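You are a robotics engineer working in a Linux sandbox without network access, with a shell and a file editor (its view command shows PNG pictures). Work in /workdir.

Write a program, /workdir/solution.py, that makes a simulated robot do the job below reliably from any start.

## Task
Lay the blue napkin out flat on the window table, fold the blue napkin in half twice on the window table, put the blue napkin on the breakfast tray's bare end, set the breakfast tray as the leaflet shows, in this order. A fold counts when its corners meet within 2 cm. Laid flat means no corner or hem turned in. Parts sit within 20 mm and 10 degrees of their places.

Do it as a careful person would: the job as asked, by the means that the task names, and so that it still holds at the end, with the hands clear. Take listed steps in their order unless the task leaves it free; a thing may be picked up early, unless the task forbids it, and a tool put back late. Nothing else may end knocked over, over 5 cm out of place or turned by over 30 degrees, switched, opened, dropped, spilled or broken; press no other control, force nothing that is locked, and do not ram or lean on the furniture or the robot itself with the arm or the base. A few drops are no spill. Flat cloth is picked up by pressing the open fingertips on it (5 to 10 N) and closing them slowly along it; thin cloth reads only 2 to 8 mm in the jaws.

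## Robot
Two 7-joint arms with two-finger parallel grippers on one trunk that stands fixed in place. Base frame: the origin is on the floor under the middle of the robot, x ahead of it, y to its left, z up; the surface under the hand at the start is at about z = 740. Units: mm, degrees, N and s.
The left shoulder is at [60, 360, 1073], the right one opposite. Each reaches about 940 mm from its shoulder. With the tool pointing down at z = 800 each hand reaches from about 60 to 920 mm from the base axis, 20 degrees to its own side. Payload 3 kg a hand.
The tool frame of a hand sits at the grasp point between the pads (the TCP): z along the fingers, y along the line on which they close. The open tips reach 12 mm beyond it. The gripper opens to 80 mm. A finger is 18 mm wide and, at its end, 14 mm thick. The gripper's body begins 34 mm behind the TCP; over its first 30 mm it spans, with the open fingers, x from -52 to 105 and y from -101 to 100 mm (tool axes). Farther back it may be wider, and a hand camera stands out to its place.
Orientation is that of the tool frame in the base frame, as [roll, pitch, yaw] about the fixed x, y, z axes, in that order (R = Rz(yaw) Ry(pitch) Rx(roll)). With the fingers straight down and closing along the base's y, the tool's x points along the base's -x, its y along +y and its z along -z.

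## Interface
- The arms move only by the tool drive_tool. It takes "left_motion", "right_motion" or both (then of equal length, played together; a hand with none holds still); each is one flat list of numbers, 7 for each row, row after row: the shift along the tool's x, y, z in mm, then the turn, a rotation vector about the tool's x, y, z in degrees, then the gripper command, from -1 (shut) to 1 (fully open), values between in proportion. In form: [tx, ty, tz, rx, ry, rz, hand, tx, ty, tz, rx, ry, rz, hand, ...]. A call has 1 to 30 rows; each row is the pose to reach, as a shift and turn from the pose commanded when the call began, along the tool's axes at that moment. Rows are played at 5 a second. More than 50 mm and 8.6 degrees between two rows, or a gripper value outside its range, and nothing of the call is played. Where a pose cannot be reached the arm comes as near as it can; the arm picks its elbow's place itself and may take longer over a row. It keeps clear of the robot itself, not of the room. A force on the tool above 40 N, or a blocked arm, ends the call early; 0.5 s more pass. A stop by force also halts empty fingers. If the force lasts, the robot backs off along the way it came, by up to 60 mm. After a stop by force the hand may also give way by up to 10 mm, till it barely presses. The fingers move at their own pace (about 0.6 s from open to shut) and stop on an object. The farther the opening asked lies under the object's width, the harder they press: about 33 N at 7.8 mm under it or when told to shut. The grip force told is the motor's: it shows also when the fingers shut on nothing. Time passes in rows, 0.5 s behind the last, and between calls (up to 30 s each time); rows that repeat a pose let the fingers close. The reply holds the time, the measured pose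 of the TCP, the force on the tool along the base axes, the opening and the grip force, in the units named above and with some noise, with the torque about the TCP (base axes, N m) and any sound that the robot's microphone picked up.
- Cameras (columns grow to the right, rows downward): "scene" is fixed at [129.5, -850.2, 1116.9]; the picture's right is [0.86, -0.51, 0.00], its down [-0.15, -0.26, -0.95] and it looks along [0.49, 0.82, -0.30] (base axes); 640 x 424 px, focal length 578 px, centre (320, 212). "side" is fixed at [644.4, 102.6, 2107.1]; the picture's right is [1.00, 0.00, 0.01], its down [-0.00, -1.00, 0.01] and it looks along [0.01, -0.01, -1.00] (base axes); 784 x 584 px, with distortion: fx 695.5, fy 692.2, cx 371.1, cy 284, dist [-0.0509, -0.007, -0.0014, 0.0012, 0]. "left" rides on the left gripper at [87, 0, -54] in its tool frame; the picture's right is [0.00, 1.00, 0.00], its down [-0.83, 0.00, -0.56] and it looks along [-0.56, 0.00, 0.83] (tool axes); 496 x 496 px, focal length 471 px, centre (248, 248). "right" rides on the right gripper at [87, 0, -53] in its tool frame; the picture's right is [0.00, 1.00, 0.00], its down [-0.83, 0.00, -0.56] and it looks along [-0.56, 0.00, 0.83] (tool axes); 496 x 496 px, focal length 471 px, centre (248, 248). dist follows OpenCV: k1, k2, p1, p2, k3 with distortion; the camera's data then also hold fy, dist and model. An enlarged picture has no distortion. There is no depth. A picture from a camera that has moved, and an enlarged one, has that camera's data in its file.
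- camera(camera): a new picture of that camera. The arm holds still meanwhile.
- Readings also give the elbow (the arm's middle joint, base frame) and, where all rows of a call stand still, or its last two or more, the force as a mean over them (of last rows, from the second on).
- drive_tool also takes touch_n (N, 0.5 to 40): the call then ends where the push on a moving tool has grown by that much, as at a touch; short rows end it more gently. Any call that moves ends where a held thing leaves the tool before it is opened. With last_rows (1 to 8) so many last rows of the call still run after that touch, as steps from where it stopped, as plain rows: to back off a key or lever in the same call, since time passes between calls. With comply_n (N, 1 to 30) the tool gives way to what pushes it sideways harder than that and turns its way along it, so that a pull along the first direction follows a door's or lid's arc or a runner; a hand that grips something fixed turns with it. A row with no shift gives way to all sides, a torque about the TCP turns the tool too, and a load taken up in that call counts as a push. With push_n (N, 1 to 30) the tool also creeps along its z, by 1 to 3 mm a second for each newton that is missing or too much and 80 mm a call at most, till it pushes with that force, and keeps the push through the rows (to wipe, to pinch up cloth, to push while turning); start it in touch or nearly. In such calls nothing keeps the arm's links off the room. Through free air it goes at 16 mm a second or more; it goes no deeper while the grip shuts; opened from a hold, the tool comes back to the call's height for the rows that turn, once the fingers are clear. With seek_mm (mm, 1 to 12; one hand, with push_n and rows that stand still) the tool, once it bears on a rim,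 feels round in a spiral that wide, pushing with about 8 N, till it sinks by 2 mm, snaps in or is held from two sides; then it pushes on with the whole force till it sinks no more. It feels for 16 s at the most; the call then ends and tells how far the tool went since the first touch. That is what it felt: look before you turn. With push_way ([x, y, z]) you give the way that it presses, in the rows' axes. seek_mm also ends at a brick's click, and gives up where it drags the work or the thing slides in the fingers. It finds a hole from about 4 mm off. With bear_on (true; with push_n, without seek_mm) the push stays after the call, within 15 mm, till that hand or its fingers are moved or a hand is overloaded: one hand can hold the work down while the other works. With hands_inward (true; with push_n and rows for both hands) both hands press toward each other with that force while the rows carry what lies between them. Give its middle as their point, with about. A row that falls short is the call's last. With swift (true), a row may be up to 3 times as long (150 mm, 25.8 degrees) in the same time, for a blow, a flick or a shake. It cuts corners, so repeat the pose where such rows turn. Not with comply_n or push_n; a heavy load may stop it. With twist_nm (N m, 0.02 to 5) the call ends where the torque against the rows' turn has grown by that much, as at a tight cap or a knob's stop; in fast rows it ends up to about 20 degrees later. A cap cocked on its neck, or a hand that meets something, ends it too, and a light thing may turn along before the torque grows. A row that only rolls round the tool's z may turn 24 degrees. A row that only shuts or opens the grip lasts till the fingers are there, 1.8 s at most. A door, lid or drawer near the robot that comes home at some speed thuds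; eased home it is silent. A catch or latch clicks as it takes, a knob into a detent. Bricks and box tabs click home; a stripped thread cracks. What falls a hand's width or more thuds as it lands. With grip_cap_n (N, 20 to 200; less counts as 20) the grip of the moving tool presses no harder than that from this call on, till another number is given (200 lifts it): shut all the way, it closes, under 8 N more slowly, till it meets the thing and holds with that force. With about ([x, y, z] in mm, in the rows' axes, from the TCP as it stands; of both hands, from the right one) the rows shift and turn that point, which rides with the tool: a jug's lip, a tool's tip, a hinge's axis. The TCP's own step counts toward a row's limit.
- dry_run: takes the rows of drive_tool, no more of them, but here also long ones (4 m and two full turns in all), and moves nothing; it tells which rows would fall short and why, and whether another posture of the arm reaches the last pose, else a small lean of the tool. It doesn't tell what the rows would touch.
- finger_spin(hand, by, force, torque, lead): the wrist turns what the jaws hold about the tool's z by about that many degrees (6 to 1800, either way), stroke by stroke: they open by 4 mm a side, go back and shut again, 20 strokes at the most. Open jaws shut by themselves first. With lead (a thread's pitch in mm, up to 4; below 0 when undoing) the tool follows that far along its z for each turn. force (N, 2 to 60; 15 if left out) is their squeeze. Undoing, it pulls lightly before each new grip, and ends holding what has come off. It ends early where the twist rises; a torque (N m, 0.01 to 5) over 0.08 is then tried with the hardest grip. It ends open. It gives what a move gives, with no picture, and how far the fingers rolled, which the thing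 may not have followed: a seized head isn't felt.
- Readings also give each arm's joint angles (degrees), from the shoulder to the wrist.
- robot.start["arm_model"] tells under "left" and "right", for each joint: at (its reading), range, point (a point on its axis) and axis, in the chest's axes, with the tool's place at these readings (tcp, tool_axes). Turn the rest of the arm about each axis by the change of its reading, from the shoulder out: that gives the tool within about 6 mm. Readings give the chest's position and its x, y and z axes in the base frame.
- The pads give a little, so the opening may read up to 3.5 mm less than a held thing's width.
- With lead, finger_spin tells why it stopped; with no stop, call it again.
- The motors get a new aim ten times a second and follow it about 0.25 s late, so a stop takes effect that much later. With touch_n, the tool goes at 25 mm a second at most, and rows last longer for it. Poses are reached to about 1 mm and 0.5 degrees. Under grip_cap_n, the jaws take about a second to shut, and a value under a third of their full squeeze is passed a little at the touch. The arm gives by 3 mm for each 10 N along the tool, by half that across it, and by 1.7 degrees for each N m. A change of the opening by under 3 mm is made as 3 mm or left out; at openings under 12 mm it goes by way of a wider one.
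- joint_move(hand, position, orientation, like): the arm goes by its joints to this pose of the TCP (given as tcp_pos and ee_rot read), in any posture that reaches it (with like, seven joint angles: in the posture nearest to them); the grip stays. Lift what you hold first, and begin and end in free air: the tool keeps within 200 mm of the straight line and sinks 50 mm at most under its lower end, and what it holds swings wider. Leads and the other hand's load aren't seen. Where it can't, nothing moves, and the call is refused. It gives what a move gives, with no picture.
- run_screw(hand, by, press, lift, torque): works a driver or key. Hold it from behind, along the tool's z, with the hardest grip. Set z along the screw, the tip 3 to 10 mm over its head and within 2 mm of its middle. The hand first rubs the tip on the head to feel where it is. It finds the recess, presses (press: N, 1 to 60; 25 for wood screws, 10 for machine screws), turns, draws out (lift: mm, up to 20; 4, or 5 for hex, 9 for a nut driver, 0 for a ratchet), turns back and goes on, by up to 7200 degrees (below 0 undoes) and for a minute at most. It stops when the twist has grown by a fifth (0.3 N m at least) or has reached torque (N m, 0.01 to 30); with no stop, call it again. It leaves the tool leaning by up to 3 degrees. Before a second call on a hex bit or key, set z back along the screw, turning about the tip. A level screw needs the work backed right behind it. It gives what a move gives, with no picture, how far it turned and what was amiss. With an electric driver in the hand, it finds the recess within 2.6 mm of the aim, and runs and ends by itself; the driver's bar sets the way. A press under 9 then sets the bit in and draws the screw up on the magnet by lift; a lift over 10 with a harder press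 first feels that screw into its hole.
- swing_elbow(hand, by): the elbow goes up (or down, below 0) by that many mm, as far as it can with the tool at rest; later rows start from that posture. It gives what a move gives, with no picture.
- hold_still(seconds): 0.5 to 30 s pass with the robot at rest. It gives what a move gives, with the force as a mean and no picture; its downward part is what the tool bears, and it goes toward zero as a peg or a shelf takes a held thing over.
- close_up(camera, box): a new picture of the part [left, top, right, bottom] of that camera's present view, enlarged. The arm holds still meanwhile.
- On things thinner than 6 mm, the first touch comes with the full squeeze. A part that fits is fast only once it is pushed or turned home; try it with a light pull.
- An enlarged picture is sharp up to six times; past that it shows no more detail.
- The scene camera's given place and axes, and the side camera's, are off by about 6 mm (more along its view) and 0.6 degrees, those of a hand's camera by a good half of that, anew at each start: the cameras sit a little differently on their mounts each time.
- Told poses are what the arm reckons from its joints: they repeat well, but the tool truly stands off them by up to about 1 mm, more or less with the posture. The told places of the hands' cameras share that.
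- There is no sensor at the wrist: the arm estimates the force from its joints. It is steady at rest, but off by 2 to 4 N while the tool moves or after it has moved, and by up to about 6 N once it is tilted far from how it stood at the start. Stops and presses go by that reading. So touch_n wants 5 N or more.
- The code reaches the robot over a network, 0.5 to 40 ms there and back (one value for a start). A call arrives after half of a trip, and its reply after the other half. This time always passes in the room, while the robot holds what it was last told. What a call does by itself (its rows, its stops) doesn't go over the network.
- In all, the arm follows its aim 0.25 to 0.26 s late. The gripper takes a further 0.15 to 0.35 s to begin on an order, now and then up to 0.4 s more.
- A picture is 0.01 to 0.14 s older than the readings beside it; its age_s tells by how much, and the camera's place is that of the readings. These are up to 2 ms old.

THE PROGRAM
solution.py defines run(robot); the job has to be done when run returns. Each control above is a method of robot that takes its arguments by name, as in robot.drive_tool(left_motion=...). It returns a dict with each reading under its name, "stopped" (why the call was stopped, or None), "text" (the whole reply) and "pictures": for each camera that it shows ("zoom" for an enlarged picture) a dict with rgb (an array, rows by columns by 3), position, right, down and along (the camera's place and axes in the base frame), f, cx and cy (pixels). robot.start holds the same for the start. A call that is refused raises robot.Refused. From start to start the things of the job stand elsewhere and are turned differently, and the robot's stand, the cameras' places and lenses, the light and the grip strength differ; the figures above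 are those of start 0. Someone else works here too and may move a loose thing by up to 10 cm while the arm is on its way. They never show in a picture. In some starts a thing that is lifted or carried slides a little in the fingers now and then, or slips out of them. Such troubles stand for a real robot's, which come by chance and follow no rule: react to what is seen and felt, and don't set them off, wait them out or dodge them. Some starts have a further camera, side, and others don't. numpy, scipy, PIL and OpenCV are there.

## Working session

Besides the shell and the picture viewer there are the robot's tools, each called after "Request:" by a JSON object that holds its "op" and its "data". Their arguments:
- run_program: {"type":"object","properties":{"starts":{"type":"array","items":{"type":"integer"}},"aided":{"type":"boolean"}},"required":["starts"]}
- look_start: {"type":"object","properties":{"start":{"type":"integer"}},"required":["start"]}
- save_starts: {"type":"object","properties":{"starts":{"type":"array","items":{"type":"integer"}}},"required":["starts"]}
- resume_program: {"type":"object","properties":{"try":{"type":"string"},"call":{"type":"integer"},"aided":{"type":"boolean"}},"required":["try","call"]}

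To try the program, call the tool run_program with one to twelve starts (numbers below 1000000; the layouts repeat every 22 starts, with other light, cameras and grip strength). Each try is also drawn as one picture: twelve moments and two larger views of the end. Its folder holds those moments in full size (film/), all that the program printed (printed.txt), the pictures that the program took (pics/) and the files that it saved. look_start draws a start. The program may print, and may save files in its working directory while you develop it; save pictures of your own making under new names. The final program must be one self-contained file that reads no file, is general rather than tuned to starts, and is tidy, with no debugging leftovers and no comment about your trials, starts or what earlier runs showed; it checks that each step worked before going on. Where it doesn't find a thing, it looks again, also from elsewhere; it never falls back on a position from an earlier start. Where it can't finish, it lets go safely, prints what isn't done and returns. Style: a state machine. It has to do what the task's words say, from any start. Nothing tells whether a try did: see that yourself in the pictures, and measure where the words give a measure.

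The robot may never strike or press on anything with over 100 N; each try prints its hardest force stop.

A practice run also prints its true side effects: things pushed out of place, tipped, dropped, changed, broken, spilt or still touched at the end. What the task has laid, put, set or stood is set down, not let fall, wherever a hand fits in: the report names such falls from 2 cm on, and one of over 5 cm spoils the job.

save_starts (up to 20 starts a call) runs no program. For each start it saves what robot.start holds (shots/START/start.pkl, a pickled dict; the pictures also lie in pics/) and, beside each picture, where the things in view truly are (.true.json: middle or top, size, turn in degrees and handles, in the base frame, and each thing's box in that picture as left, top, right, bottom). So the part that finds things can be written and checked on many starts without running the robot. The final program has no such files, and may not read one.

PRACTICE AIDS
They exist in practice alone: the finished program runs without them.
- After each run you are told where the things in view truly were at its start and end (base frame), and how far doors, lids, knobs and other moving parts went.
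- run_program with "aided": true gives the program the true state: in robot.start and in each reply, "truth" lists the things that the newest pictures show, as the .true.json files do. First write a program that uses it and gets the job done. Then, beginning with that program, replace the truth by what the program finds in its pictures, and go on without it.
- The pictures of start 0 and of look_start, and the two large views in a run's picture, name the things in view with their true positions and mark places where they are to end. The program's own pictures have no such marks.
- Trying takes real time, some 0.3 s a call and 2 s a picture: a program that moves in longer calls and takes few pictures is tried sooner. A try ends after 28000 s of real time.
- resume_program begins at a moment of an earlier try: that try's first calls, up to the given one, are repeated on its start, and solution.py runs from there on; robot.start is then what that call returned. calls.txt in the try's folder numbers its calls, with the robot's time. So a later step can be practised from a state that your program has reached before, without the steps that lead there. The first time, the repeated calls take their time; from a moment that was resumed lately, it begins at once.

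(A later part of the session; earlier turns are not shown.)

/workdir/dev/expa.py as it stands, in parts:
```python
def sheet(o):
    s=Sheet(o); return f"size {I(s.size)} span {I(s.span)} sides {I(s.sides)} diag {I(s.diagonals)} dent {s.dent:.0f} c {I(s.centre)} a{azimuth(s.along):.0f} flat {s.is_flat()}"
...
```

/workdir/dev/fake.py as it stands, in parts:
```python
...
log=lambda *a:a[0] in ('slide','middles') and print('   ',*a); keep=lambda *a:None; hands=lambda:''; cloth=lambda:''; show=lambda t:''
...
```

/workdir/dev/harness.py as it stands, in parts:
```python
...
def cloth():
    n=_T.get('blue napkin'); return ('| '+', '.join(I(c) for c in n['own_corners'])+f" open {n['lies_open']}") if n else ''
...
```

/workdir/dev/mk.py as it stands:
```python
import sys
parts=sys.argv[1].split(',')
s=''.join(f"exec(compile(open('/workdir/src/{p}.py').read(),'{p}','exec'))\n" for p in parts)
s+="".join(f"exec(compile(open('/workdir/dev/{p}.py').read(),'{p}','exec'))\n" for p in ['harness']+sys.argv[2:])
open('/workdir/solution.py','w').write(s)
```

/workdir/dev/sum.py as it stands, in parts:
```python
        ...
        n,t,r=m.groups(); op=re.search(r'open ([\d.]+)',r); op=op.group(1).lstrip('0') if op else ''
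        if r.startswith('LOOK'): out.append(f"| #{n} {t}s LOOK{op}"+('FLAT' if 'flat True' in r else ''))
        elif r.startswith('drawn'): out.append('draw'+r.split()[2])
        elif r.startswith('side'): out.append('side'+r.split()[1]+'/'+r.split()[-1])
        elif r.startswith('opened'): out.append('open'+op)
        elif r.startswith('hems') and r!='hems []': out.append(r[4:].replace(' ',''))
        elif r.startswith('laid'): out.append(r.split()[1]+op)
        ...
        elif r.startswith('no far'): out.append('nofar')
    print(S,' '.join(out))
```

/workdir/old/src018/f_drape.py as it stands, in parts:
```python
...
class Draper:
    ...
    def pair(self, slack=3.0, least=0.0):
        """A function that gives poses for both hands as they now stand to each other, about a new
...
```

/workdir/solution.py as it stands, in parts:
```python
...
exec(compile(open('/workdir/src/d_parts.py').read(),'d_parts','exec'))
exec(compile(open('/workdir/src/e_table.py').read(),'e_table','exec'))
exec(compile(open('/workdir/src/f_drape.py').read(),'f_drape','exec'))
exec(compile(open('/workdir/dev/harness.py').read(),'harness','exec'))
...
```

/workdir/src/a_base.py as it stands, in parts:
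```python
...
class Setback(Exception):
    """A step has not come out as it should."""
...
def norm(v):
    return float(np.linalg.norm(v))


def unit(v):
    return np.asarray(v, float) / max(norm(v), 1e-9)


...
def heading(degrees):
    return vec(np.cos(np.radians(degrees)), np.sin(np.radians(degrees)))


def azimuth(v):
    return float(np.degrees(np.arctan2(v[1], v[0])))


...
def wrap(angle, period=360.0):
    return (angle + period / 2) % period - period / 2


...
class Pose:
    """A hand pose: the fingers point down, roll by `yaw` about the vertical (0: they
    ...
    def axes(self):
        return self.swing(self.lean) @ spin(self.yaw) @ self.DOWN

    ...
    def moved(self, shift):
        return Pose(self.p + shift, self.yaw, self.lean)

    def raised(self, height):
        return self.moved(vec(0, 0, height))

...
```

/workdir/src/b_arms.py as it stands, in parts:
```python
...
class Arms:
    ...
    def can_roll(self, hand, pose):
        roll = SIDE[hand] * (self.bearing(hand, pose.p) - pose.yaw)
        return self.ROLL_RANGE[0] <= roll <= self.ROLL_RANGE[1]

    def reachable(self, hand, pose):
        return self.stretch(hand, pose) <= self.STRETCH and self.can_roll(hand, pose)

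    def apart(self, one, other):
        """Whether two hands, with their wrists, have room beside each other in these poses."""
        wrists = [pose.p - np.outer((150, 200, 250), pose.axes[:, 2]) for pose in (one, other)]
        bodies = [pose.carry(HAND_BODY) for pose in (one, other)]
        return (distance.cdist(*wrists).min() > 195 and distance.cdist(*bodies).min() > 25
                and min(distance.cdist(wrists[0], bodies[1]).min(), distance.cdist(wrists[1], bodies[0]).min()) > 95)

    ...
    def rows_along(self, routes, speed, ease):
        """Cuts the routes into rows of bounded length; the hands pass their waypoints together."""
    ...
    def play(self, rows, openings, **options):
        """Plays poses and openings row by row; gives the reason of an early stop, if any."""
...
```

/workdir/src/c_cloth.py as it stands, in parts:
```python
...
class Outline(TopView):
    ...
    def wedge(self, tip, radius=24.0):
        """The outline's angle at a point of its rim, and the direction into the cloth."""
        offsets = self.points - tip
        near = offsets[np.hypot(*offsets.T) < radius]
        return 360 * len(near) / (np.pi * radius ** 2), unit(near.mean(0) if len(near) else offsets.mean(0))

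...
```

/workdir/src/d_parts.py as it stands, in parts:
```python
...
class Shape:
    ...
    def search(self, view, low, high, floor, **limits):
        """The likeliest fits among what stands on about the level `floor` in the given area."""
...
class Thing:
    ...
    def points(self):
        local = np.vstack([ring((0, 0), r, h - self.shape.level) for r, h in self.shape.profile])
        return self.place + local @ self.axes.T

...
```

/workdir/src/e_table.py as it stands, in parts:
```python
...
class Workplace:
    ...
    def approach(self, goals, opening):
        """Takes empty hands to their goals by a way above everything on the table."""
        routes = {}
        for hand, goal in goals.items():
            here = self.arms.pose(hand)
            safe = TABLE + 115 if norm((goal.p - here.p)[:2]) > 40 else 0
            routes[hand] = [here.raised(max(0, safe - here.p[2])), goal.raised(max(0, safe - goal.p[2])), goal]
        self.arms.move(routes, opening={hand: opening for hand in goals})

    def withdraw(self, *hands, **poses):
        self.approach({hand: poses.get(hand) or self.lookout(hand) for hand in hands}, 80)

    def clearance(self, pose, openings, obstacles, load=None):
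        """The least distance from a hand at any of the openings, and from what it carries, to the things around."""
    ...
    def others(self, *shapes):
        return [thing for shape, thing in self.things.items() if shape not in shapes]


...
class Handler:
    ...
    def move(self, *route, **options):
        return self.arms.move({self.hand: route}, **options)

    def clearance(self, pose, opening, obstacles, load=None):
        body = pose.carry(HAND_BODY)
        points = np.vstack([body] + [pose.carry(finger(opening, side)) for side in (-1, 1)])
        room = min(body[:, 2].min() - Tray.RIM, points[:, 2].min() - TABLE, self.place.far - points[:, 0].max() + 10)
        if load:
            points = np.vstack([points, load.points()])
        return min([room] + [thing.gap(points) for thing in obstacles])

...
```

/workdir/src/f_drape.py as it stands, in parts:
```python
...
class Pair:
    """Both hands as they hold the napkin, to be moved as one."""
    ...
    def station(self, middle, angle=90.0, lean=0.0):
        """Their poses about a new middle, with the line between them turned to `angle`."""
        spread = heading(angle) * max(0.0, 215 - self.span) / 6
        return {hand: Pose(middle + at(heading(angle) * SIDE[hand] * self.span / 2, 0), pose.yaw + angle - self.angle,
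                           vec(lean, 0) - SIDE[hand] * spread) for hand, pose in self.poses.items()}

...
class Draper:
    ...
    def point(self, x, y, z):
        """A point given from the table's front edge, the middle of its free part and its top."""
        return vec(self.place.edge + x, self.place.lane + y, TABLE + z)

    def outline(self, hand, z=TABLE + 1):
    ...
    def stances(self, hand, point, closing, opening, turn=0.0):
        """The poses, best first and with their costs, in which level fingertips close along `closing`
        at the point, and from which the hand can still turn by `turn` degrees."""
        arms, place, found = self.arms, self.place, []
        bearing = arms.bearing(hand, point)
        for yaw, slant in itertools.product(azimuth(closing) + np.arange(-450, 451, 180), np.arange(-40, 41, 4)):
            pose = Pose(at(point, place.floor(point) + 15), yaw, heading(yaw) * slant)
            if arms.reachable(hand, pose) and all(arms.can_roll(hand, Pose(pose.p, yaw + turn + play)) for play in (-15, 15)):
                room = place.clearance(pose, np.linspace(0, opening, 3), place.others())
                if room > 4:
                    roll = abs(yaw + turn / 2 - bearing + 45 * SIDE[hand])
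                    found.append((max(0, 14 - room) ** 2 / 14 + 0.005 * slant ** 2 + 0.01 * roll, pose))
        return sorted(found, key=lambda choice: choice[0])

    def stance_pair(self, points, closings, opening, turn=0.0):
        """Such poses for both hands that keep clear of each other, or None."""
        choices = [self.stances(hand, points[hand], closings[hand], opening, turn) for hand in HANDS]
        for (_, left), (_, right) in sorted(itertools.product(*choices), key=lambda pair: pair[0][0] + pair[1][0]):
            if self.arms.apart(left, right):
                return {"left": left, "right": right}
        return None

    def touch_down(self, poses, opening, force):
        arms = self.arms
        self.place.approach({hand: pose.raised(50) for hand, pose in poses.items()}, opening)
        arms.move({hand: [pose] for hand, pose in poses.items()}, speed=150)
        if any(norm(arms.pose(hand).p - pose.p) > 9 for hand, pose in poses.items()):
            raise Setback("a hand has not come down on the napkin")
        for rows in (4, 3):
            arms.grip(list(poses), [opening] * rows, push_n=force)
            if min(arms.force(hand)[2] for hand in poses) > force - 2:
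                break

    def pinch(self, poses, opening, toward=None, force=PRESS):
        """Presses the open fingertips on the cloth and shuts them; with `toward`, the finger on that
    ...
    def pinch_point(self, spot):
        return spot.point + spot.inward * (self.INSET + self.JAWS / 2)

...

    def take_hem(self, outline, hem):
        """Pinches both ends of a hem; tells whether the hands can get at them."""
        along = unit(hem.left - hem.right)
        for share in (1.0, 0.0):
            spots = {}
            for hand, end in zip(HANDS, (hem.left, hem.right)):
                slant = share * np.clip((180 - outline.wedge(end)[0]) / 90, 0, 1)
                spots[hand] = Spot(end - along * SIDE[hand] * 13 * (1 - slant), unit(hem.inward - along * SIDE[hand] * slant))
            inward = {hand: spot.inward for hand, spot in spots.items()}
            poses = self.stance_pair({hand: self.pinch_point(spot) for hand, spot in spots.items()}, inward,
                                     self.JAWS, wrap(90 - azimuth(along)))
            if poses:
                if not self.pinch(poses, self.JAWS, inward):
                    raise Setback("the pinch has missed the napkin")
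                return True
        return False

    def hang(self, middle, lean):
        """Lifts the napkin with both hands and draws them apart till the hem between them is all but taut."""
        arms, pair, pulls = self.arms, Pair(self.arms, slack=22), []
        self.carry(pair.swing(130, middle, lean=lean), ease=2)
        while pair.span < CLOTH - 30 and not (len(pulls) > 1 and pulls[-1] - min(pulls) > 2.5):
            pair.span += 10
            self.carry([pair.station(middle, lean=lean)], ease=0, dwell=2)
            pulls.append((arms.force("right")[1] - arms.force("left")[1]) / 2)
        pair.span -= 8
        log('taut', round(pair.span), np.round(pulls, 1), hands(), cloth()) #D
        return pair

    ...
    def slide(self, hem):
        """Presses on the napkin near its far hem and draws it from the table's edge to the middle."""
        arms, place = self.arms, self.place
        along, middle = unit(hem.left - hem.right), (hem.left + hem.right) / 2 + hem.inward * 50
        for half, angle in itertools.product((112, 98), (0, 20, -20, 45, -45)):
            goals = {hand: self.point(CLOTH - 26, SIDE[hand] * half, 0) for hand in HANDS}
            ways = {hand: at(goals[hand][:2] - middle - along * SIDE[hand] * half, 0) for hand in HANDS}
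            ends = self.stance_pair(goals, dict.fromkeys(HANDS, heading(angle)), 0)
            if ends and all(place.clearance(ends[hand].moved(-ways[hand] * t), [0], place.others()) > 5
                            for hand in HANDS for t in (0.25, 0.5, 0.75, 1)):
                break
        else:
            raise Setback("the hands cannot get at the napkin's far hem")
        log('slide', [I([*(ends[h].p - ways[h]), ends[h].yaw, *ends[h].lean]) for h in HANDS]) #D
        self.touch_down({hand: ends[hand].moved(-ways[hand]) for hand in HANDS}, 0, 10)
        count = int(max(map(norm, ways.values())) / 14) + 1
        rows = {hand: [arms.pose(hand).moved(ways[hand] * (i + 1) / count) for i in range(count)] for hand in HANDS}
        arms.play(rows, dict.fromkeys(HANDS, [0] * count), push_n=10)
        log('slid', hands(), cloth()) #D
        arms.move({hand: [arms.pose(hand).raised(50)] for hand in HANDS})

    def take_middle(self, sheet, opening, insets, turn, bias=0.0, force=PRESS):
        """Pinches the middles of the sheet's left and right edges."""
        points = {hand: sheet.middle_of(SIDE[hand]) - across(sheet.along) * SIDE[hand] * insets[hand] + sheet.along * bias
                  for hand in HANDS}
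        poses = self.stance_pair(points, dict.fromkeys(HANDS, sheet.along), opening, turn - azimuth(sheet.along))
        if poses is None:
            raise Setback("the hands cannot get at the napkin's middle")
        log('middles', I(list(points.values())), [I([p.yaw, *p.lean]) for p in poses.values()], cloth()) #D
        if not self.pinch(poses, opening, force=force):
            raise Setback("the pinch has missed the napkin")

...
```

```bash
cd /workdir; python - <<'E'
p='src/f_drape.py'; s=open(p).read()
s=s.replace("max(0.0, 215 - self.span) / 6","min(16.0, max(0.0, 270 - self.span) / 4)")
s=s.replace("Pair(self.arms, slack=22)","Pair(self.arms, slack=14)")
s=s.replace('''            if arms.reachable(hand, pose) and all(arms.can_roll(hand, Pose(pose.p, yaw + turn + play)) for play in (-15, 15)):
''','''            pressed = pose.moved(6 * pose.axes[:, 2])
            if arms.reachable(hand, pressed) and all(arms.can_roll(hand, Pose(pose.p, yaw + turn + play)) for play in (-15, 15)):
''')
old=s[s.index("    def stance_pair("):s.index("    def touch_down(")]
s=s.replace(old,'''    def best_pair(self, lefts, rights):
        """The cheapest of the stances of both hands that keep clear of each other, or None."""
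        for (_, left), (_, right) in sorted(itertools.product(lefts, rights), key=lambda pair: pair[0][0] + pair[1][0]):
            if self.arms.apart(left, right):
                return {"left": left, "right": right}
        return None

''')
s=s.replace('''            inward = {hand: spot.inward for hand, spot in spots.items()}
            poses = self.stance_pair({hand: self.pinch_point(spot) for hand, spot in spots.items()}, inward,
                                     self.JAWS, wrap(90 - azimuth(along)))
            if poses:
                if not self.pinch(poses, self.JAWS, inward):
                    raise Setback("the pinch has missed the napkin")
                return True
        return False
''','XXX')
old=s[s.index("    def take_hem("):s.index("XXX")+3]
s=s.replace(old,'''    def take_hem(self, outline, hem):
        """Pinches both ends of a hem, at a corner along its diagonal if that can be done; tells whether the
        hands can get at them."""
        along, choices, inward = unit(hem.left - hem.right), {hand: [] for hand in HANDS}, {}
        for (hand, end), share in itertools.product(zip(HANDS, (hem.left, hem.right)), (1.0, 0.5, 0.0)):
            slant = share * np.clip((180 - outline.wedge(end)[0]) / 90, 0, 1)
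            spot = Spot(end - along * SIDE[hand] * 13 * (1 - slant), unit(hem.inward - along * SIDE[hand] * slant))
            for cost, pose in self.stances(hand, self.pinch_point(spot), spot.inward, self.JAWS, wrap(90 - azimuth(along))):
                choices[hand].append((cost + 4 * (1 - share), pose))
                inward[pose] = spot.inward
        poses = self.best_pair(*choices.values())
        if poses and not self.pinch(poses, self.JAWS, {hand: inward[pose] for hand, pose in poses.items()}):
            raise Setback("the pinch has missed the napkin")
        return bool(poses)
''')
old=s[s.index("        arms, place = self.arms, self.place\n        along, middle = unit(hem.left - hem.right), (hem.left + hem.right) / 2 + hem.inward * 50"):s.index("        log('slide',")]
s=s.replace(old,'''        arms, place, choices, ways = self.arms, self.place, {}, {}
        along, middle = unit(hem.left - hem.right), (hem.left + hem.right) / 2 + hem.inward * 62
        for hand in HANDS:
            aside = SIDE[hand] * min(hem.length / 2 - 12, 120)
            goal = self.point(CLOTH - 43, aside, 0)
            ways[hand] = at(goal[:2] - middle - along * aside, 0)
            choices[hand] = [(cost, pose) for angle in range(0, 180, 20) for cost, pose in self.stances(hand, goal, heading(angle), 0)
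                             if all(place.clearance(pose.moved(-ways[hand] * t), [0], place.others()) > 5 for t in (0.3, 0.6, 1))]
        ends = self.best_pair(*choices.values())
        if ends is None:
            raise Setback("the hands cannot get at the napkin's far hem")
''')
s=s.replace("poses = self.stance_pair(points, dict.fromkeys(HANDS, sheet.along), opening, turn - azimuth(sheet.along))",
"poses = self.best_pair(*(self.stances(hand, points[hand], sheet.along, opening, turn - azimuth(sheet.along)) for hand in HANDS))")
open(p,'w').write(s)
E
python dev/fk.py 2 8 0 16 19 9 2>&1 | grep -v -E "draw|init|shift|middles" | cut -c1-200
```

```text
start 2 -50.0 -42.5
  near 1 27s cpu 0.2
   near! ['554 -106 987 -21 0 0', '660 -271 987 103 5 3']
  right 1 30s cpu 0.2
   near! ['842 77 755 -207 18 -9', '579 85 755 44 0 0']
   near! ['837 67 768 -207 18 -9', '587 77 768 44 0 0']
   near! ['837 67 788 -207 16 -8', '588 77 788 44 1 0']
  left 1 30s cpu 0.2
  far False 0s cpu 0.1
    slide ['713 78 755 -70 3 -8', '713 -162 755 50 0 0']
  slide None 8s cpu 0.4
    slide ['680 52 755 -70 3 -8', '696 -187 755 70 -1 -4']
  slide-20 None 9s cpu 0.4
  fold1 None 17s cpu 0.2
   near! ['549 -100 957 0 6 0', '706 -230 957 0 8 0']
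  fold2 None 17s cpu 0.1
start 8 50.0 57.5
  near 1 27s cpu 0.2
   near! ['556 -11 978 -22 2 -1', '673 -164 978 110 12 6']
   near! ['579 -69 755 -42 3 -3', '843 -62 755 205 22 10']
   near! ['587 -61 768 -42 3 -3', '838 -51 768 205 22 10']
   near! ['587 -61 786 -42 3 -2', '837 -51 786 205 20 10']
  right 1 30s cpu 0.2
  left 1 27s cpu 0.2
  far False 0s cpu 0.1
    slide ['713 178 755 -50 0 0', '713 -62 755 50 5 6']
  slide None 8s cpu 0.3
    slide ['680 152 755 -50 0 0', '696 -87 755 150 10 -6']
  slide-20 None 11s cpu 0.3
  fold1 None 17s cpu 0.1
  fold2 None 17s cpu 0.1
start 0 100.0 117.5
  near 1 27s cpu 0.2
   near! ['579 -9 755 -42 12 -11', '843 -2 755 205 33 15']
   near! ['587 -1 768 -42 12 -11', '838 9 768 205 33 15']
   near! ['587 -1 785 -42 12 -10', '837 9 785 205 30 15']
  right 1 30s cpu 0.2
  left 1 27s cpu 0.1
  far False 0s cpu 0.1
    slide ['713 238 755 -50 0 0', '713 -2 755 210 14 8']
  slide None 13s cpu 0.4
    slide ['680 212 755 -50 0 0', '696 -27 755 190 20 3']
  slide-20 None 12s cpu 0.4
  fold1 None 17s cpu 0.1
  fold2 None 17s cpu 0.1
start 16 150.0 172.5
  near 1 27s cpu 0.3
  right False 0s cpu 0.1
  left 1 26s cpu 0.2
  far False 0s cpu 0.1
    slide ['713 292 755 -50 0 0', '713 52 755 190 32 6']
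  slide None 12s cpu 0.4
    slide ['680 267 755 -50 0 0', '696 28 755 190 32 6']
  slide-20 None 12s cpu 0.4
  fold1 None 17s cpu 0.2
  fold2 None 17s cpu 0.1
start 19 50.0 73.5
  near 1 27s cpu 0.2
   near! ['559 -10 950 -27 4 -3', '712 -133 950 132 16 8']
   near! ['579 -53 755 -42 6 -5', '843 -46 755 205 25 12']
   near! ['587 -45 768 -42 6 -5', '838 -35 768 205 25 12']
   near! ['587 -45 786 -42 6 -5', '837 -35 786 205 23 11']
  right 1 30s cpu 0.2
  left 1 26s cpu 0.2
  far False 0s cpu 0.1
    slide ['713 194 755 -50 0 0', '713 -46 755 30 10 6']
  slide None 8s cpu 0.4
    slide ['680 168 755 -50 0 0', '696 -71 755 -10 12 -2']
  slide-20 None 9s cpu 0.4
  fold1 None 17s cpu 0.2
  fold2 None 17s cpu 0.1
start 9 150.0 157.5
  near 1 27s cpu 0.2
  right False 0s cpu 0.1
  left 1 27s cpu 0.2
  far False 0s cpu 0.1
    slide ['713 278 755 -50 0 0', '713 38 755 170 35 -6']
  slide None 11s cpu 0.4
  slide-20 the hands cannot get at the napkin's far hem 0s cpu 0.4
  fold1 None 17s cpu 0.1
  fold2 None 17s cpu 0.1
```

```bash
cd /workdir; python - <<'E'
p='src/f_drape.py'; s=open(p).read()
old=s[s.index("        arms, place, choices, ways = self.arms"):s.index("    def take_middle(")]
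s=s.replace(old,'''        arms, place, choices, ways = self.arms, self.place, {hand: [] for hand in HANDS}, {}
        along, middle = unit(hem.left - hem.right), (hem.left + hem.right) / 2
        for hand, depth, angle in itertools.product(HANDS, (50, 80, 110), range(0, 180, 20)):
            aside = SIDE[hand] * min(hem.length / 2 - 12, 120)
            goal = self.point(CLOTH + 19 - depth, aside, 0)
            way = at(goal[:2] - middle - along * aside - hem.inward * depth, 0)
            for cost, pose in self.stances(hand, goal, heading(angle), 0)[:3]:
                if all(place.clearance(pose.moved(-way * t), [0], place.others()) > 5 for t in (0.3, 0.6, 1)):
                    choices[hand].append((cost + depth / 15, pose))
                    ways[pose] = way
        ends = self.best_pair(*choices.values())
        if ends is None:
            raise Setback("the hands cannot get at the napkin's far hem")
        log('slide', [I([*(p.p - ways[p]), p.yaw, *p.lean]) for p in ends.values()]) #D
        self.touch_down({hand: end.moved(-ways[end]) for hand, end in ends.items()}, 0, 10)
        count = int(max(norm(ways[end]) for end in ends.values()) / 14) + 1
        rows = {hand: [arms.pose(hand).moved(ways[end] * (i + 1) / count) for i in range(count)] for hand, end in ends.items()}
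        arms.play(rows, dict.fromkeys(HANDS, [0] * count), push_n=10)
        log('slid', hands(), cloth()) #D
        arms.move({hand: [arms.pose(hand).raised(50)] for hand in HANDS})

''')
s=s.replace('''        along, choices, inward = unit(hem.left - hem.right), {hand: [] for hand in HANDS}, {}
        for (hand, end), share in itertools.product(zip(HANDS, (hem.left, hem.right)), (1.0, 0.5, 0.0)):
''','''        along, choices, inward = unit(hem.left - hem.right), {hand: [] for hand in HANDS}, {}
        shares = (1.0, 0.5, 0.0) if along[1] > 0.7 and hem.length > 280 else (0.4, 0.0)
        for (hand, end), share in itertools.product(zip(HANDS, (hem.left, hem.right)), shares):
''')
open(p,'w').write(s)
p='src/e_table.py'; s=open(p).read()
old=s[s.index("        routes = {}\n        for hand, goal in goals.items():"):s.index("    def withdraw(")]
s=s.replace(old,'''        arms, routes = self.arms, {}
        for hand, goal in goals.items():
            here = arms.pose(hand)
            safe = TABLE + 115 if norm((goal.p - here.p)[:2]) > 40 else 0
            routes[hand] = [here.raised(max(0, safe - here.p[2])), goal.raised(max(0, safe - goal.p[2])), goal]
        turns = [list(routes)]
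        if len(routes) == 2 and not all(map(arms.apart, *arms.rows_along(routes, 220, 0).values())):
            turns = [[hand] for hand in sorted(routes, key=lambda hand: -goals[hand].p[0] - arms.pose(OTHER[hand]).p[0])]
        for hands in turns:
            arms.move({hand: routes[hand] for hand in hands}, opening=dict.fromkeys(hands, opening))

''')
open(p,'w').write(s)
E
python dev/fk.py 2 8 0 16 19 9 2>&1 | grep -v -E "draw|init|shift|middles" | cut -c1-200
```

```text
start 2 -50.0 -42.5
  near 1 27s cpu 0.2
  right 1 31s cpu 0.2
   near! ['843 70 755 -202 19 -7', '573 70 755 21 0 0']
   near! ['840 65 768 -202 19 -7', '575 64 768 21 0 0']
  left 1 28s cpu 0.2
  far False 0s cpu 0.1
    slide ['725 78 755 -30 10 -6', '725 -162 755 50 3 3']
  slide None 8s cpu 1.0
    slide ['692 52 755 -30 10 -6', '708 -187 755 -50 3 -3']
  slide-20 None 9s cpu 1.0
  fold1 None 17s cpu 0.2
  fold2 None 17s cpu 0.1
start 8 50.0 57.5
  near 1 27s cpu 0.2
   near! ['574 -49 755 -20 4 -1', '841 -49 755 201 22 9']
   near! ['574 -49 768 -20 4 -1', '841 -49 768 201 22 9']
  right 1 31s cpu 0.2
  left 1 25s cpu 0.1
  far False 0s cpu 0.1
    slide ['725 178 755 -50 0 0', '725 -62 755 -10 16 -3']
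  slide None 8s cpu 1.0
    slide ['692 152 755 -50 0 0', '708 -87 755 150 17 -10']
  slide-20 None 11s cpu 0.9
  fold1 None 17s cpu 0.2
  fold2 None 17s cpu 0.1
start 0 100.0 117.5
  near 1 27s cpu 0.3
  right False 0s cpu 0.1
  left 1 25s cpu 0.1
  far False 0s cpu 0.1
    slide ['725 238 755 -50 0 0', '695 -2 755 10 12 2']
  slide None 8s cpu 0.9
    slide ['692 212 755 -50 0 0', '678 -27 755 190 12 2']
  slide-20 None 12s cpu 1.0
  fold1 None 17s cpu 0.2
  fold2 None 17s cpu 0.1
start 16 150.0 172.5
  near 1 27s cpu 0.2
  right False 0s cpu 0.1
  left 1 25s cpu 0.2
  far False 0s cpu 0.1
    slide ['725 292 755 -50 0 0', '695 52 755 210 17 10']
  slide None 13s cpu 0.9
    slide ['692 267 755 -50 0 0', '678 28 755 210 17 10']
  slide-20 None 13s cpu 0.9
  fold1 None 17s cpu 0.1
  fold2 None 17s cpu 0.1
start 19 50.0 73.5
  near 1 27s cpu 0.2
   near! ['574 -33 755 -20 8 -3', '841 -33 755 201 26 10']
   near! ['574 -33 768 -20 8 -3', '841 -33 768 201 26 10']
  right 1 31s cpu 0.1
  left 1 22s cpu 0.1
  far False 0s cpu 0.1
    slide ['725 194 755 -50 0 0', '725 -46 755 10 16 3']
  slide None 8s cpu 0.9
    slide ['692 168 755 -50 0 0', '708 -71 755 -10 16 -3']
  slide-20 None 9s cpu 0.8
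  fold1 None 17s cpu 0.1
  fold2 None 17s cpu 0.1
start 9 150.0 157.5
  near 1 27s cpu 0.2
  right False 0s cpu 0.1
  left 1 25s cpu 0.1
  far False 0s cpu 0.1
    slide ['725 278 755 -50 0 0', '665 38 755 50 5 6']
  slide None 8s cpu 0.8
    slide ['692 252 755 -50 0 0', '648 13 755 150 14 -8']
  slide-20 None 11s cpu 0.9
  fold1 None 17s cpu 0.1
  fold2 None 17s cpu 0.1
```

```bash
cd /workdir; python dev/mk.py a_base,b_arms,c_cloth,d_parts,e_table,f_drape,h_job; cat solution.py; python - <<'E'
import re
p='dev/sum.py'; s=open(p).read()
s=s.replace("""out.append(f"| #{n} {t}s LOOK{op}"+('FLAT' if 'flat True' in r else ''))""","""out.append(f"|#{n} {t}s "+(f"L{op}" if r[5]=='0' else 'F'+r[5]+'g'+','.join((re.search(r'gaps ([\\d ]*)',r).group(1).split() or ['?'])[:2 if r[5]=='1' else 6]))+'('+'x'.join(r.split()[3:5])+')'+('FLAT' if 'flat True' in r else ''))""")
s=s.replace("out.append('draw'+r.split()[2])","out.append('draw'+r.split()[2]+'w'+r.split()[4])").replace("out.append('side'+r.split()[1]+'/'+r.split()[-1])","out.append('side'+r.split()[1])")
s=s.replace("elif r.startswith('hems') and r!='hems []': out.append(r[4:].replace(' ',''))","elif r.startswith('hems'): out.append(r[4:].split('stalls')[0].replace(' ','').replace('),(',' ').strip('[()]'))\n        elif r.startswith('taut'): out.append('taut'+r.split()[1])")
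s=s.replace("print(S,' '.join(out))","print(S,re.sub(' +',' ',' '.join(out)))")
open(p,'w').write(s)
E
```

```text
exec(compile(open('/workdir/src/a_base.py').read(),'a_base','exec'))
exec(compile(open('/workdir/src/b_arms.py').read(),'b_arms','exec'))
exec(compile(open('/workdir/src/c_cloth.py').read(),'c_cloth','exec'))
exec(compile(open('/workdir/src/d_parts.py').read(),'d_parts','exec'))
exec(compile(open('/workdir/src/e_table.py').read(),'e_table','exec'))
exec(compile(open('/workdir/src/f_drape.py').read(),'f_drape','exec'))
exec(compile(open('/workdir/src/h_job.py').read(),'h_job','exec'))
exec(compile(open('/workdir/dev/harness.py').read(),'harness','exec'))
```

Request:
{"op": "run_program", "data": {"starts": [0,1,2,3,4,5,6,7,8,9,10,11], "aided": true}}

```text
start 0: the program ran to its end; ended at 231 s after 130 calls; force stops 0; side effects: none; picture: runs/019_start0/film.png
truly, at the start (base frame, mm): blue napkin middle [757.0, 113.0, 761.0], its own corners [[747.0, 140.0, 741.0], [803.0, 209.0, 749.0], [728.0, 68.0, 749.0], [687.0, 24.0, 741.0]], 17% lying open; window table top [925.0, 100.0, 740.0], turned -90.0 degrees; breakfast tray's bare end top [673.0, 425.0, 747.0], turned -90.0 degrees; coffee bowl middle [762.0, -184.0, 782.0], turned -92.0 degrees; egg cup middle [777.0, -312.0, 773.0], turned -56.0 degrees; butter pot middle [586.0, -90.0, 760.0], turned 93.0 degrees; boiled egg middle [709.0, -278.0, 780.0], turned -92.0 degrees; butter pot lid middle [637.0, -249.0, 767.0], turned 59.0 degrees; crockery board middle [706.0, -217.0, 751.0], turned -92.0 degrees; breakfast tray middle [745.0, 425.0, 750.0], turned -90.0 degrees
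truly, at the end (base frame, mm): blue napkin middle [777.0, 209.0, 748.0], its own corners [[855.0, 122.0, 742.0], [820.0, 123.0, 741.0], [883.0, 139.0, 751.0], [577.0, 203.0, 741.0]], 31% lying open; window table top [925.0, 100.0, 740.0], turned -90.0 degrees; breakfast tray's bare end top [673.0, 425.0, 747.0], turned -90.0 degrees; coffee bowl middle [762.0, -184.0, 782.0], turned -92.0 degrees; egg cup middle [777.0, -312.0, 773.0], turned -56.0 degrees; butter pot middle [586.0, -90.0, 760.0], turned 93.0 degrees; boiled egg middle [709.0, -278.0, 780.0], turned -92.0 degrees; butter pot lid middle [637.0, -249.0, 767.0], turned 59.0 degrees; crockery board middle [706.0, -217.0, 751.0], turned -92.0 degrees
take_side: a hand has not come down on the napkin

start 1: the program ran to its end; ended at 321 s after 162 calls; force stops 0; side effects: none; picture: runs/019_start1/film.png
truly, at the start (base frame, mm): blue napkin middle [705.0, 59.0, 760.0], its own corners [[712.0, 94.0, 741.0], [781.0, 141.0, 746.0], [658.0, 7.0, 751.0], [604.0, 1.0, 752.0]], 21% lying open; window table top [925.0, 50.0, 740.0], turned -90.0 degrees; breakfast tray's bare end top [673.0, 375.0, 747.0], turned -90.0 degrees; coffee bowl middle [765.0, -225.0, 782.0], turned -90.0 degrees; egg cup middle [561.0, -219.0, 761.0], turned 165.0 degrees; butter pot middle [663.0, -400.0, 760.0], turned -74.0 degrees; boiled egg middle [715.0, -320.0, 780.0], turned -90.0 degrees; butter pot lid middle [632.0, -305.0, 767.0], turned -90.0 degrees; breakfast tray middle [745.0, 375.0, 750.0], turned -90.0 degrees; crockery board middle [710.0, -260.0, 751.0], turned -90.0 degrees
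truly, at the end (base frame, mm): blue napkin middle [707.0, 77.0, 744.0], its own corners [[639.0, -22.0, 741.0], [599.0, 24.0, 741.0], [630.0, 5.0, 741.0], [659.0, -8.0, 741.0]], 29% lying open; window table top [925.0, 50.0, 740.0], turned -90.0 degrees; breakfast tray's bare end top [673.0, 375.0, 747.0], turned -90.0 degrees; coffee bowl middle [765.0, -225.0, 782.0], turned -90.0 degrees; egg cup middle [561.0, -219.0, 761.0], turned 165.0 degrees; butter pot middle [663.0, -400.0, 760.0], turned -74.0 degrees; boiled egg middle [715.0, -320.0, 780.0], turned -90.0 degrees; butter pot lid middle [632.0, -305.0, 767.0], turned -90.0 degrees; crockery board middle [710.0, -260.0, 751.0], turned -90.0 degrees
take_neighbour: no place on the napkin's rim can be pinched
take_corner: the pinch has missed the napkin

start 2: the program ran to its end; ended at 236 s after 125 calls; force stops 0; side effects: none; picture: runs/019_start2/film.png
truly, at the start (base frame, mm): blue napkin middle [734.0, -50.0, 761.0], its own corners [[727.0, -28.0, 741.0], [821.0, 9.0, 746.0], [679.0, -101.0, 744.0], [627.0, -83.0, 742.0]], 20% lying open; window table top [925.0, -50.0, 740.0], turned -90.0 degrees; breakfast tray's bare end top [673.0, 275.0, 747.0], turned -90.0 degrees; coffee bowl middle [765.0, -325.0, 782.0], turned -90.0 degrees; egg cup middle [823.0, -480.0, 767.0], turned -172.0 degrees; butter pot middle [653.0, -498.0, 760.0], turned 151.0 degrees; boiled egg middle [715.0, -420.0, 780.0], turned -90.0 degrees; butter pot lid middle [632.0, -405.0, 767.0], turned -90.0 degrees; breakfast tray middle [745.0, 275.0, 750.0], turned -90.0 degrees; crockery board middle [710.0, -360.0, 751.0], turned -90.0 degrees
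truly, at the end (base frame, mm): blue napkin middle [791.0, 45.0, 750.0], its own corners [[836.0, -27.0, 741.0], [650.0, 139.0, 741.0], [630.0, 11.0, 745.0], [854.0, 38.0, 744.0]], 36% lying open; window table top [925.0, -50.0, 740.0], turned -90.0 degrees; breakfast tray's bare end top [673.0, 275.0, 747.0], turned -90.0 degrees; coffee bowl middle [765.0, -325.0, 782.0], turned -90.0 degrees; egg cup middle [823.0, -480.0, 767.0], turned -172.0 degrees; butter pot middle [653.0, -498.0, 760.0], turned 151.0 degrees; boiled egg middle [715.0, -420.0, 780.0], turned -90.0 degrees; butter pot lid middle [632.0, -405.0, 767.0], turned -90.0 degrees; crockery board middle [710.0, -360.0, 751.0], turned -90.0 degrees

start 3: the program ran to its end; ended at 249 s after 131 calls; force stops 0; side effects: none; picture: runs/019_start3/film.png
truly, at the start (base frame, mm): blue napkin middle [755.0, 51.0, 759.0], its own corners [[747.0, 77.0, 741.0], [790.0, 158.0, 750.0], [720.0, -1.0, 754.0], [667.0, -19.0, 744.0]], 21% lying open; window table top [925.0, 50.0, 740.0], turned -90.0 degrees; breakfast tray's bare end top [673.0, 375.0, 747.0], turned -90.0 degrees; coffee bowl middle [765.0, -225.0, 782.0], turned -90.0 degrees; egg cup middle [709.0, -388.0, 761.0], turned -170.0 degrees; butter pot middle [791.0, -401.0, 760.0], turned 121.0 degrees; boiled egg middle [715.0, -320.0, 780.0], turned -90.0 degrees; butter pot lid middle [624.0, -277.0, 767.0], turned 116.0 degrees; breakfast tray middle [745.0, 375.0, 750.0], turned -90.0 degrees
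truly, at the end (base frame, mm): blue napkin middle [830.0, 61.0, 749.0], its own corners [[822.0, -103.0, 742.0], [880.0, 7.0, 748.0], [833.0, 97.0, 743.0], [863.0, 0.0, 755.0]], 28% lying open; window table top [925.0, 50.0, 740.0], turned -90.0 degrees; breakfast tray's bare end top [673.0, 375.0, 747.0], turned -90.0 degrees; coffee bowl middle [765.0, -225.0, 782.0], turned -90.0 degrees; egg cup middle [709.0, -388.0, 761.0], turned -170.0 degrees; butter pot middle [791.0, -401.0, 760.0], turned 121.0 degrees; boiled egg middle [715.0, -320.0, 780.0], turned -90.0 degrees; butter pot lid middle [624.0, -277.0, 767.0], turned 116.0 degrees; crockery board middle [710.0, -260.0, 751.0], turned -90.0 degrees
lay_toward: the napkin has slipped out
take_neighbour: no place on the napkin's rim can be pinched

start 4: the program ran to its end; ended at 208 s after 105 calls; force stops 0; side effects: none; picture: runs/019_start4/film.png
truly, at the start (base frame, mm): blue napkin middle [776.0, 142.0, 758.0], its own corners [[773.0, 172.0, 741.0], [819.0, 248.0, 751.0], [734.0, 66.0, 741.0], [690.0, 76.0, 746.0]], 20% lying open; window table top [925.0, 150.0, 740.0], turned -90.0 degrees; breakfast tray's bare end top [673.0, 475.0, 747.0], turned -90.0 degrees; coffee bowl middle [778.0, -135.0, 782.0], turned -87.0 degrees; egg cup middle [732.0, -297.0, 761.0], turned 7.0 degrees; butter pot middle [588.0, -52.0, 760.0], turned -170.0 degrees; boiled egg middle [734.0, -233.0, 780.0], turned -87.0 degrees; butter pot lid middle [677.0, -149.0, 767.0], turned 56.0 degrees; crockery board middle [725.0, -173.0, 751.0], turned -87.0 degrees; breakfast tray middle [745.0, 475.0, 750.0], turned -90.0 degrees
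truly, at the end (base frame, mm): blue napkin middle [673.0, 484.0, 753.0], its own corners [[594.0, 412.0, 749.0], [594.0, 408.0, 748.0], [607.0, 410.0, 748.0], [589.0, 414.0, 760.0]], 23% lying open; window table top [925.0, 150.0, 740.0], turned -90.0 degrees; breakfast tray's bare end top [673.0, 475.0, 747.0], turned -90.0 degrees; coffee bowl middle [778.0, -135.0, 782.0], turned -87.0 degrees; egg cup middle [732.0, -297.0, 761.0], turned 7.0 degrees; butter pot middle [588.0, -52.0, 760.0], turned -170.0 degrees; boiled egg middle [734.0, -233.0, 780.0], turned -87.0 degrees; butter pot lid middle [677.0, -149.0, 767.0], turned 56.0 degrees; breakfast tray middle [745.0, 475.0, 750.0], turned -90.0 degrees

start 5: the program ran to its end; ended at 217 s after 105 calls; force stops 0; side effects: none; picture: runs/019_start5/film.png
truly, at the start (base frame, mm): blue napkin middle [730.0, 114.0, 760.0], its own corners [[746.0, 153.0, 741.0], [786.0, 193.0, 747.0], [680.0, 57.0, 741.0], [630.0, 59.0, 747.0]], 20% lying open; window table top [925.0, 100.0, 740.0], turned -90.0 degrees; breakfast tray's bare end top [673.0, 425.0, 747.0], turned -90.0 degrees; coffee bowl middle [765.0, -175.0, 782.0], turned -90.0 degrees; egg cup middle [559.0, -136.0, 761.0], turned 29.0 degrees; butter pot middle [707.0, -360.0, 760.0], turned 13.0 degrees; boiled egg middle [715.0, -270.0, 780.0], turned -90.0 degrees; butter pot lid middle [656.0, -180.0, 767.0], turned 155.0 degrees; breakfast tray middle [745.0, 425.0, 750.0], turned -90.0 degrees; crockery board middle [710.0, -210.0, 751.0], turned -90.0 degrees
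truly, at the end (base frame, mm): blue napkin middle [673.0, 431.0, 754.0], its own corners [[593.0, 353.0, 748.0], [588.0, 366.0, 748.0], [614.0, 345.0, 750.0], [593.0, 347.0, 752.0]], 23% lying open; window table top [925.0, 100.0, 740.0], turned -90.0 degrees; breakfast tray's bare end top [673.0, 425.0, 747.0], turned -90.0 degrees; coffee bowl middle [765.0, -175.0, 782.0], turned -90.0 degrees; egg cup middle [559.0, -136.0, 761.0], turned 29.0 degrees; butter pot middle [707.0, -360.0, 760.0], turned 13.0 degrees; boiled egg middle [715.0, -270.0, 780.0], turned -90.0 degrees; butter pot lid middle [656.0, -180.0, 767.0], turned 155.0 degrees; breakfast tray middle [745.0, 425.0, 750.0], turned -90.0 degrees; crockery board middle [710.0, -210.0, 751.0], turned -90.0 degrees

start 6: the program ran to its end; ended at 248 s after 137 calls; force stops 0; side effects: none; picture: runs/019_start6/film.png
truly, at the start (base frame, mm): blue napkin middle [672.0, 42.0, 758.0], its own corners [[674.0, 65.0, 741.0], [730.0, 140.0, 745.0], [646.0, 11.0, 753.0], [594.0, -47.0, 749.0]], 20% lying open; window table top [925.0, 50.0, 740.0], turned -90.0 degrees; breakfast tray's bare end top [673.0, 375.0, 747.0], turned -90.0 degrees; coffee bowl middle [774.0, -235.0, 782.0], turned -92.0 degrees; egg cup middle [710.0, -396.0, 761.0], turned -57.0 degrees; butter pot middle [799.0, -405.0, 760.0], turned -72.0 degrees; boiled egg middle [721.0, -328.0, 780.0], turned -92.0 degrees; butter pot lid middle [650.0, -239.0, 767.0], turned 141.0 degrees; crockery board middle [718.0, -268.0, 751.0], turned -92.0 degrees; breakfast tray middle [745.0, 375.0, 750.0], turned -90.0 degrees
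truly, at the end (base frame, mm): blue napkin middle [735.0, 165.0, 748.0], its own corners [[612.0, 73.0, 781.0], [707.0, 80.0, 741.0], [835.0, 67.0, 742.0], [787.0, 169.0, 741.0]], 30% lying open; window table top [925.0, 50.0, 740.0], turned -90.0 degrees; breakfast tray's bare end top [673.0, 375.0, 747.0], turned -90.0 degrees; coffee bowl middle [774.0, -235.0, 782.0], turned -92.0 degrees; egg cup middle [710.0, -396.0, 761.0], turned -57.0 degrees; butter pot middle [799.0, -405.0, 760.0], turned -72.0 degrees; boiled egg middle [721.0, -328.0, 780.0], turned -92.0 degrees; butter pot lid middle [650.0, -239.0, 767.0], turned 141.0 degrees; crockery board middle [718.0, -268.0, 751.0], turned -92.0 degrees
take_hem: a hand has not come down on the napkin
lay_toward: the napkin has not come along: stopped in row 1 (right hand): the arm was blocked (arm near the other arm); the commanded pose is now the measured one
take_corner: a hand has not come down on the napkin
take_corner: the pinch has missed the napkin

start 7: the program ran to its end; ended at 239 s after 125 calls; force stops 0; side effects: none; picture: runs/019_start7/film.png
truly, at the start (base frame, mm): blue napkin middle [719.0, 51.0, 758.0], its own corners [[718.0, 83.0, 741.0], [783.0, 136.0, 746.0], [671.0, -26.0, 741.0], [620.0, -3.0, 748.0]], 21% lying open; window table top [925.0, 50.0, 740.0], turned -90.0 degrees; breakfast tray's bare end top [673.0, 375.0, 747.0], turned -90.0 degrees; coffee bowl middle [772.0, -230.0, 782.0], turned -83.0 degrees; egg cup middle [847.0, -376.0, 761.0], turned -125.0 degrees; butter pot middle [565.0, -222.0, 766.0], turned 66.0 degrees; boiled egg middle [772.0, -331.0, 779.0], turned -5.0 degrees; butter pot lid middle [631.0, -315.0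, 767.0], turned -88.0 degrees; breakfast tray middle [745.0, 375.0, 750.0], turned -90.0 degrees; crockery board middle [707.0, -267.0, 751.0], turned -88.0 degrees
truly, at the end (base frame, mm): blue napkin middle [700.0, 44.0, 741.0], its own corners [[538.0, -122.0, 749.0], [530.0, 206.0, 748.0], [866.0, 205.0, 741.0], [831.0, -78.0, 741.0]], 97% lying open; window table top [925.0, 50.0, 740.0], turned -90.0 degrees; breakfast tray's bare end top [673.0, 375.0, 747.0], turned -90.0 degrees; coffee bowl middle [772.0, -230.0, 782.0], turned -83.0 degrees; egg cup middle [847.0, -376.0, 761.0], turned -125.0 degrees; butter pot middle [565.0, -222.0, 766.0], turned 66.0 degrees; boiled egg middle [772.0, -331.0, 779.0], turned -5.0 degrees; butter pot lid middle [631.0, -315.0, 767.0], turned -88.0 degrees; crockery board middle [707.0, -267.0, 751.0], turned -88.0 degrees
take_neighbour: no place on the napkin's rim can be pinched

start 8: the program ran to its end; ended at 230 s after 124 calls; force stops 0; side effects: none; picture: runs/019_start8/film.png
truly, at the start (base frame, mm): blue napkin middle [716.0, 63.0, 760.0], its own corners [[721.0, 94.0, 741.0], [766.0, 163.0, 752.0], [681.0, -27.0, 741.0], [641.0, -21.0, 741.0]], 20% lying open; window table top [925.0, 50.0, 740.0], turned -90.0 degrees; breakfast tray's bare end top [673.0, 375.0, 747.0], turned -90.0 degrees; coffee bowl middle [765.0, -225.0, 782.0], turned -90.0 degrees; egg cup middle [844.0, -319.0, 768.0], turned -14.0 degrees; butter pot middle [609.0, -215.0, 772.0], turned 31.0 degrees; boiled egg middle [715.0, -320.0, 780.0], turned -90.0 degrees; butter pot lid middle [632.0, -305.0, 767.0], turned -90.0 degrees; crockery board middle [710.0, -260.0, 751.0], turned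 -90.0 degrees; breakfast tray middle [745.0, 375.0, 750.0], turned -90.0 degrees
truly, at the end (base frame, mm): blue napkin middle [704.0, 49.0, 741.0], its own corners [[873.0, 213.0, 741.0], [826.0, -83.0, 748.0], [540.0, -116.0, 751.0], [538.0, 203.0, 741.0]], 96% lying open; window table top [925.0, 50.0, 740.0], turned -90.0 degrees; breakfast tray's bare end top [673.0, 375.0, 747.0], turned -90.0 degrees; coffee bowl middle [765.0, -225.0, 782.0], turned -90.0 degrees; egg cup middle [844.0, -319.0, 768.0], turned -14.0 degrees; butter pot middle [609.0, -215.0, 772.0], turned 31.0 degrees; boiled egg middle [715.0, -320.0, 780.0], turned -90.0 degrees; butter pot lid middle [632.0, -305.0, 767.0], turned -90.0 degrees; crockery board middle [710.0, -260.0, 751.0], turned -90.0 degrees

start 9: the program ran to its end; ended at 225 s after 105 calls; force stops 0; side effects: none; picture: runs/019_start9/film.png
truly, at the start (base frame, mm): blue napkin middle [684.0, 140.0, 760.0], its own corners [[674.0, 174.0, 741.0], [752.0, 217.0, 742.0], [643.0, 74.0, 741.0], [596.0, 64.0, 750.0]], 20% lying open; window table top [925.0, 150.0, 740.0], turned -90.0 degrees; breakfast tray's bare end top [673.0, 475.0, 747.0], turned -90.0 degrees; coffee bowl middle [765.0, -125.0, 782.0], turned -90.0 degrees; egg cup middle [768.0, -319.0, 761.0], turned -17.0 degrees; butter pot middle [624.0, -300.0, 760.0], turned 30.0 degrees; boiled egg middle [715.0, -220.0, 780.0], turned -90.0 degrees; butter pot lid middle [615.0, -132.0, 767.0], turned 123.0 degrees; crockery board middle [710.0, -160.0, 751.0], turned -90.0 degrees; breakfast tray middle [745.0, 475.0, 750.0], turned -90.0 degrees
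truly, at the end (base frame, mm): blue napkin middle [662.0, 475.0, 754.0], its own corners [[571.0, 408.0, 748.0], [584.0, 414.0, 749.0], [601.0, 403.0, 747.0], [587.0, 410.0, 764.0]], 25% lying open; window table top [925.0, 150.0, 740.0], turned -90.0 degrees; breakfast tray's bare end top [673.0, 475.0, 747.0], turned -90.0 degrees; coffee bowl middle [765.0, -125.0, 782.0], turned -90.0 degrees; egg cup middle [768.0, -319.0, 761.0], turned -17.0 degrees; butter pot middle [624.0, -300.0, 760.0], turned 30.0 degrees; boiled egg middle [715.0, -220.0, 780.0], turned -90.0 degrees; butter pot lid middle [615.0, -132.0, 767.0], turned 123.0 degrees; breakfast tray middle [745.0, 475.0, 750.0], turned -90.0 degrees; crockery board middle [710.0, -160.0, 751.0], turned -90.0 degrees

start 10: the program ran to its end; ended at 291 s after 157 calls; force stops 0; side effects: none; picture: runs/019_start10/film.png
truly, at the start (base frame, mm): blue napkin middle [746.0, 95.0, 759.0], its own corners [[741.0, 127.0, 741.0], [785.0, 195.0, 752.0], [724.0, 35.0, 741.0], [676.0, 9.0, 741.0]], 20% lying open; window table top [925.0, 100.0, 740.0], turned -90.0 degrees; breakfast tray's bare end top [673.0, 425.0, 747.0], turned -90.0 degrees; coffee bowl middle [765.0, -175.0, 782.0], turned -90.0 degrees; egg cup middle [766.0, -341.0, 761.0], turned 29.0 degrees; butter pot middle [552.0, -203.0, 760.0], turned 63.0 degrees; boiled egg middle [715.0, -270.0, 780.0], turned -90.0 degrees; butter pot lid middle [632.0, -255.0, 767.0], turned -90.0 degrees; breakfast tray middle [745.0, 425.0, 750.0], turned -90.0 degrees
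truly, at the end (base frame, mm): blue napkin middle [707.0, 135.0, 742.0], its own corners [[870.0, -34.0, 741.0], [831.0, 265.0, 741.0], [548.0, 301.0, 745.0], [540.0, -21.0, 747.0]], 96% lying open; window table top [925.0, 100.0, 740.0], turned -90.0 degrees; breakfast tray's bare end top [673.0, 425.0, 747.0], turned -90.0 degrees; coffee bowl middle [765.0, -175.0, 782.0], turned -90.0 degrees; egg cup middle [766.0, -341.0, 761.0], turned 29.0 degrees; butter pot middle [552.0, -203.0, 760.0], turned 63.0 degrees; boiled egg middle [715.0, -270.0, 780.0], turned -90.0 degrees; butter pot lid middle [632.0, -255.0, 767.0], turned -90.0 degrees; crockery board middle [710.0, -210.0, 751.0], turned -90.0 degrees
take_hem: a hand has not come down on the napkin
take_hem: a hand has not come down on the napkin
take_hem: a hand has not come down on the napkin
take_hem: a hand has not come down on the napkin

start 11: the program ran to its end; ended at 309 s after 149 calls; force stops 0; side effects: none; picture: runs/019_start11/film.png
truly, at the start (base frame, mm): blue napkin middle [676.0, 100.0, 760.0], its own corners [[670.0, 132.0, 741.0], [707.0, 206.0, 748.0], [666.0, 22.0, 741.0], [593.0, 22.0, 743.0]], 21% lying open; window table top [925.0, 100.0, 740.0], turned -90.0 degrees; breakfast tray's bare end top [673.0, 425.0, 747.0], turned -90.0 degrees; coffee bowl middle [765.0, -175.0, 782.0], turned -90.0 degrees; egg cup middle [685.0, -358.0, 761.0], turned -110.0 degrees; butter pot middle [545.0, -193.0, 760.0], turned -151.0 degrees; boiled egg middle [715.0, -270.0, 780.0], turned -90.0 degrees; butter pot lid middle [642.0, -263.0, 767.0], turned -139.0 degrees; crockery board middle [710.0, -210.0, 751.0], turned -90.0 degrees
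truly, at the end (base frame, mm): blue napkin middle [662.0, 431.0, 753.0], its own corners [[580.0, 352.0, 748.0], [571.0, 368.0, 748.0], [590.0, 357.0, 748.0], [586.0, 375.0, 755.0]], 25% lying open; window table top [925.0, 100.0, 740.0], turned -90.0 degrees; breakfast tray's bare end top [673.0, 425.0, 747.0], turned -90.0 degrees; coffee bowl middle [765.0, -175.0, 782.0], turned -90.0 degrees; egg cup middle [685.0, -358.0, 761.0], turned -110.0 degrees; butter pot middle [545.0, -193.0, 760.0], turned -151.0 degrees; boiled egg middle [715.0, -270.0, 780.0], turned -90.0 degrees; butter pot lid middle [642.0, -263.0, 767.0], turned -139.0 degrees; breakfast tray middle [745.0, 425.0, 750.0], turned -90.0 degrees; crockery board middle [710.0, -210.0, 751.0], turned -90.0 degrees
take_neighbour: no place on the napkin's rim can be pinched
```

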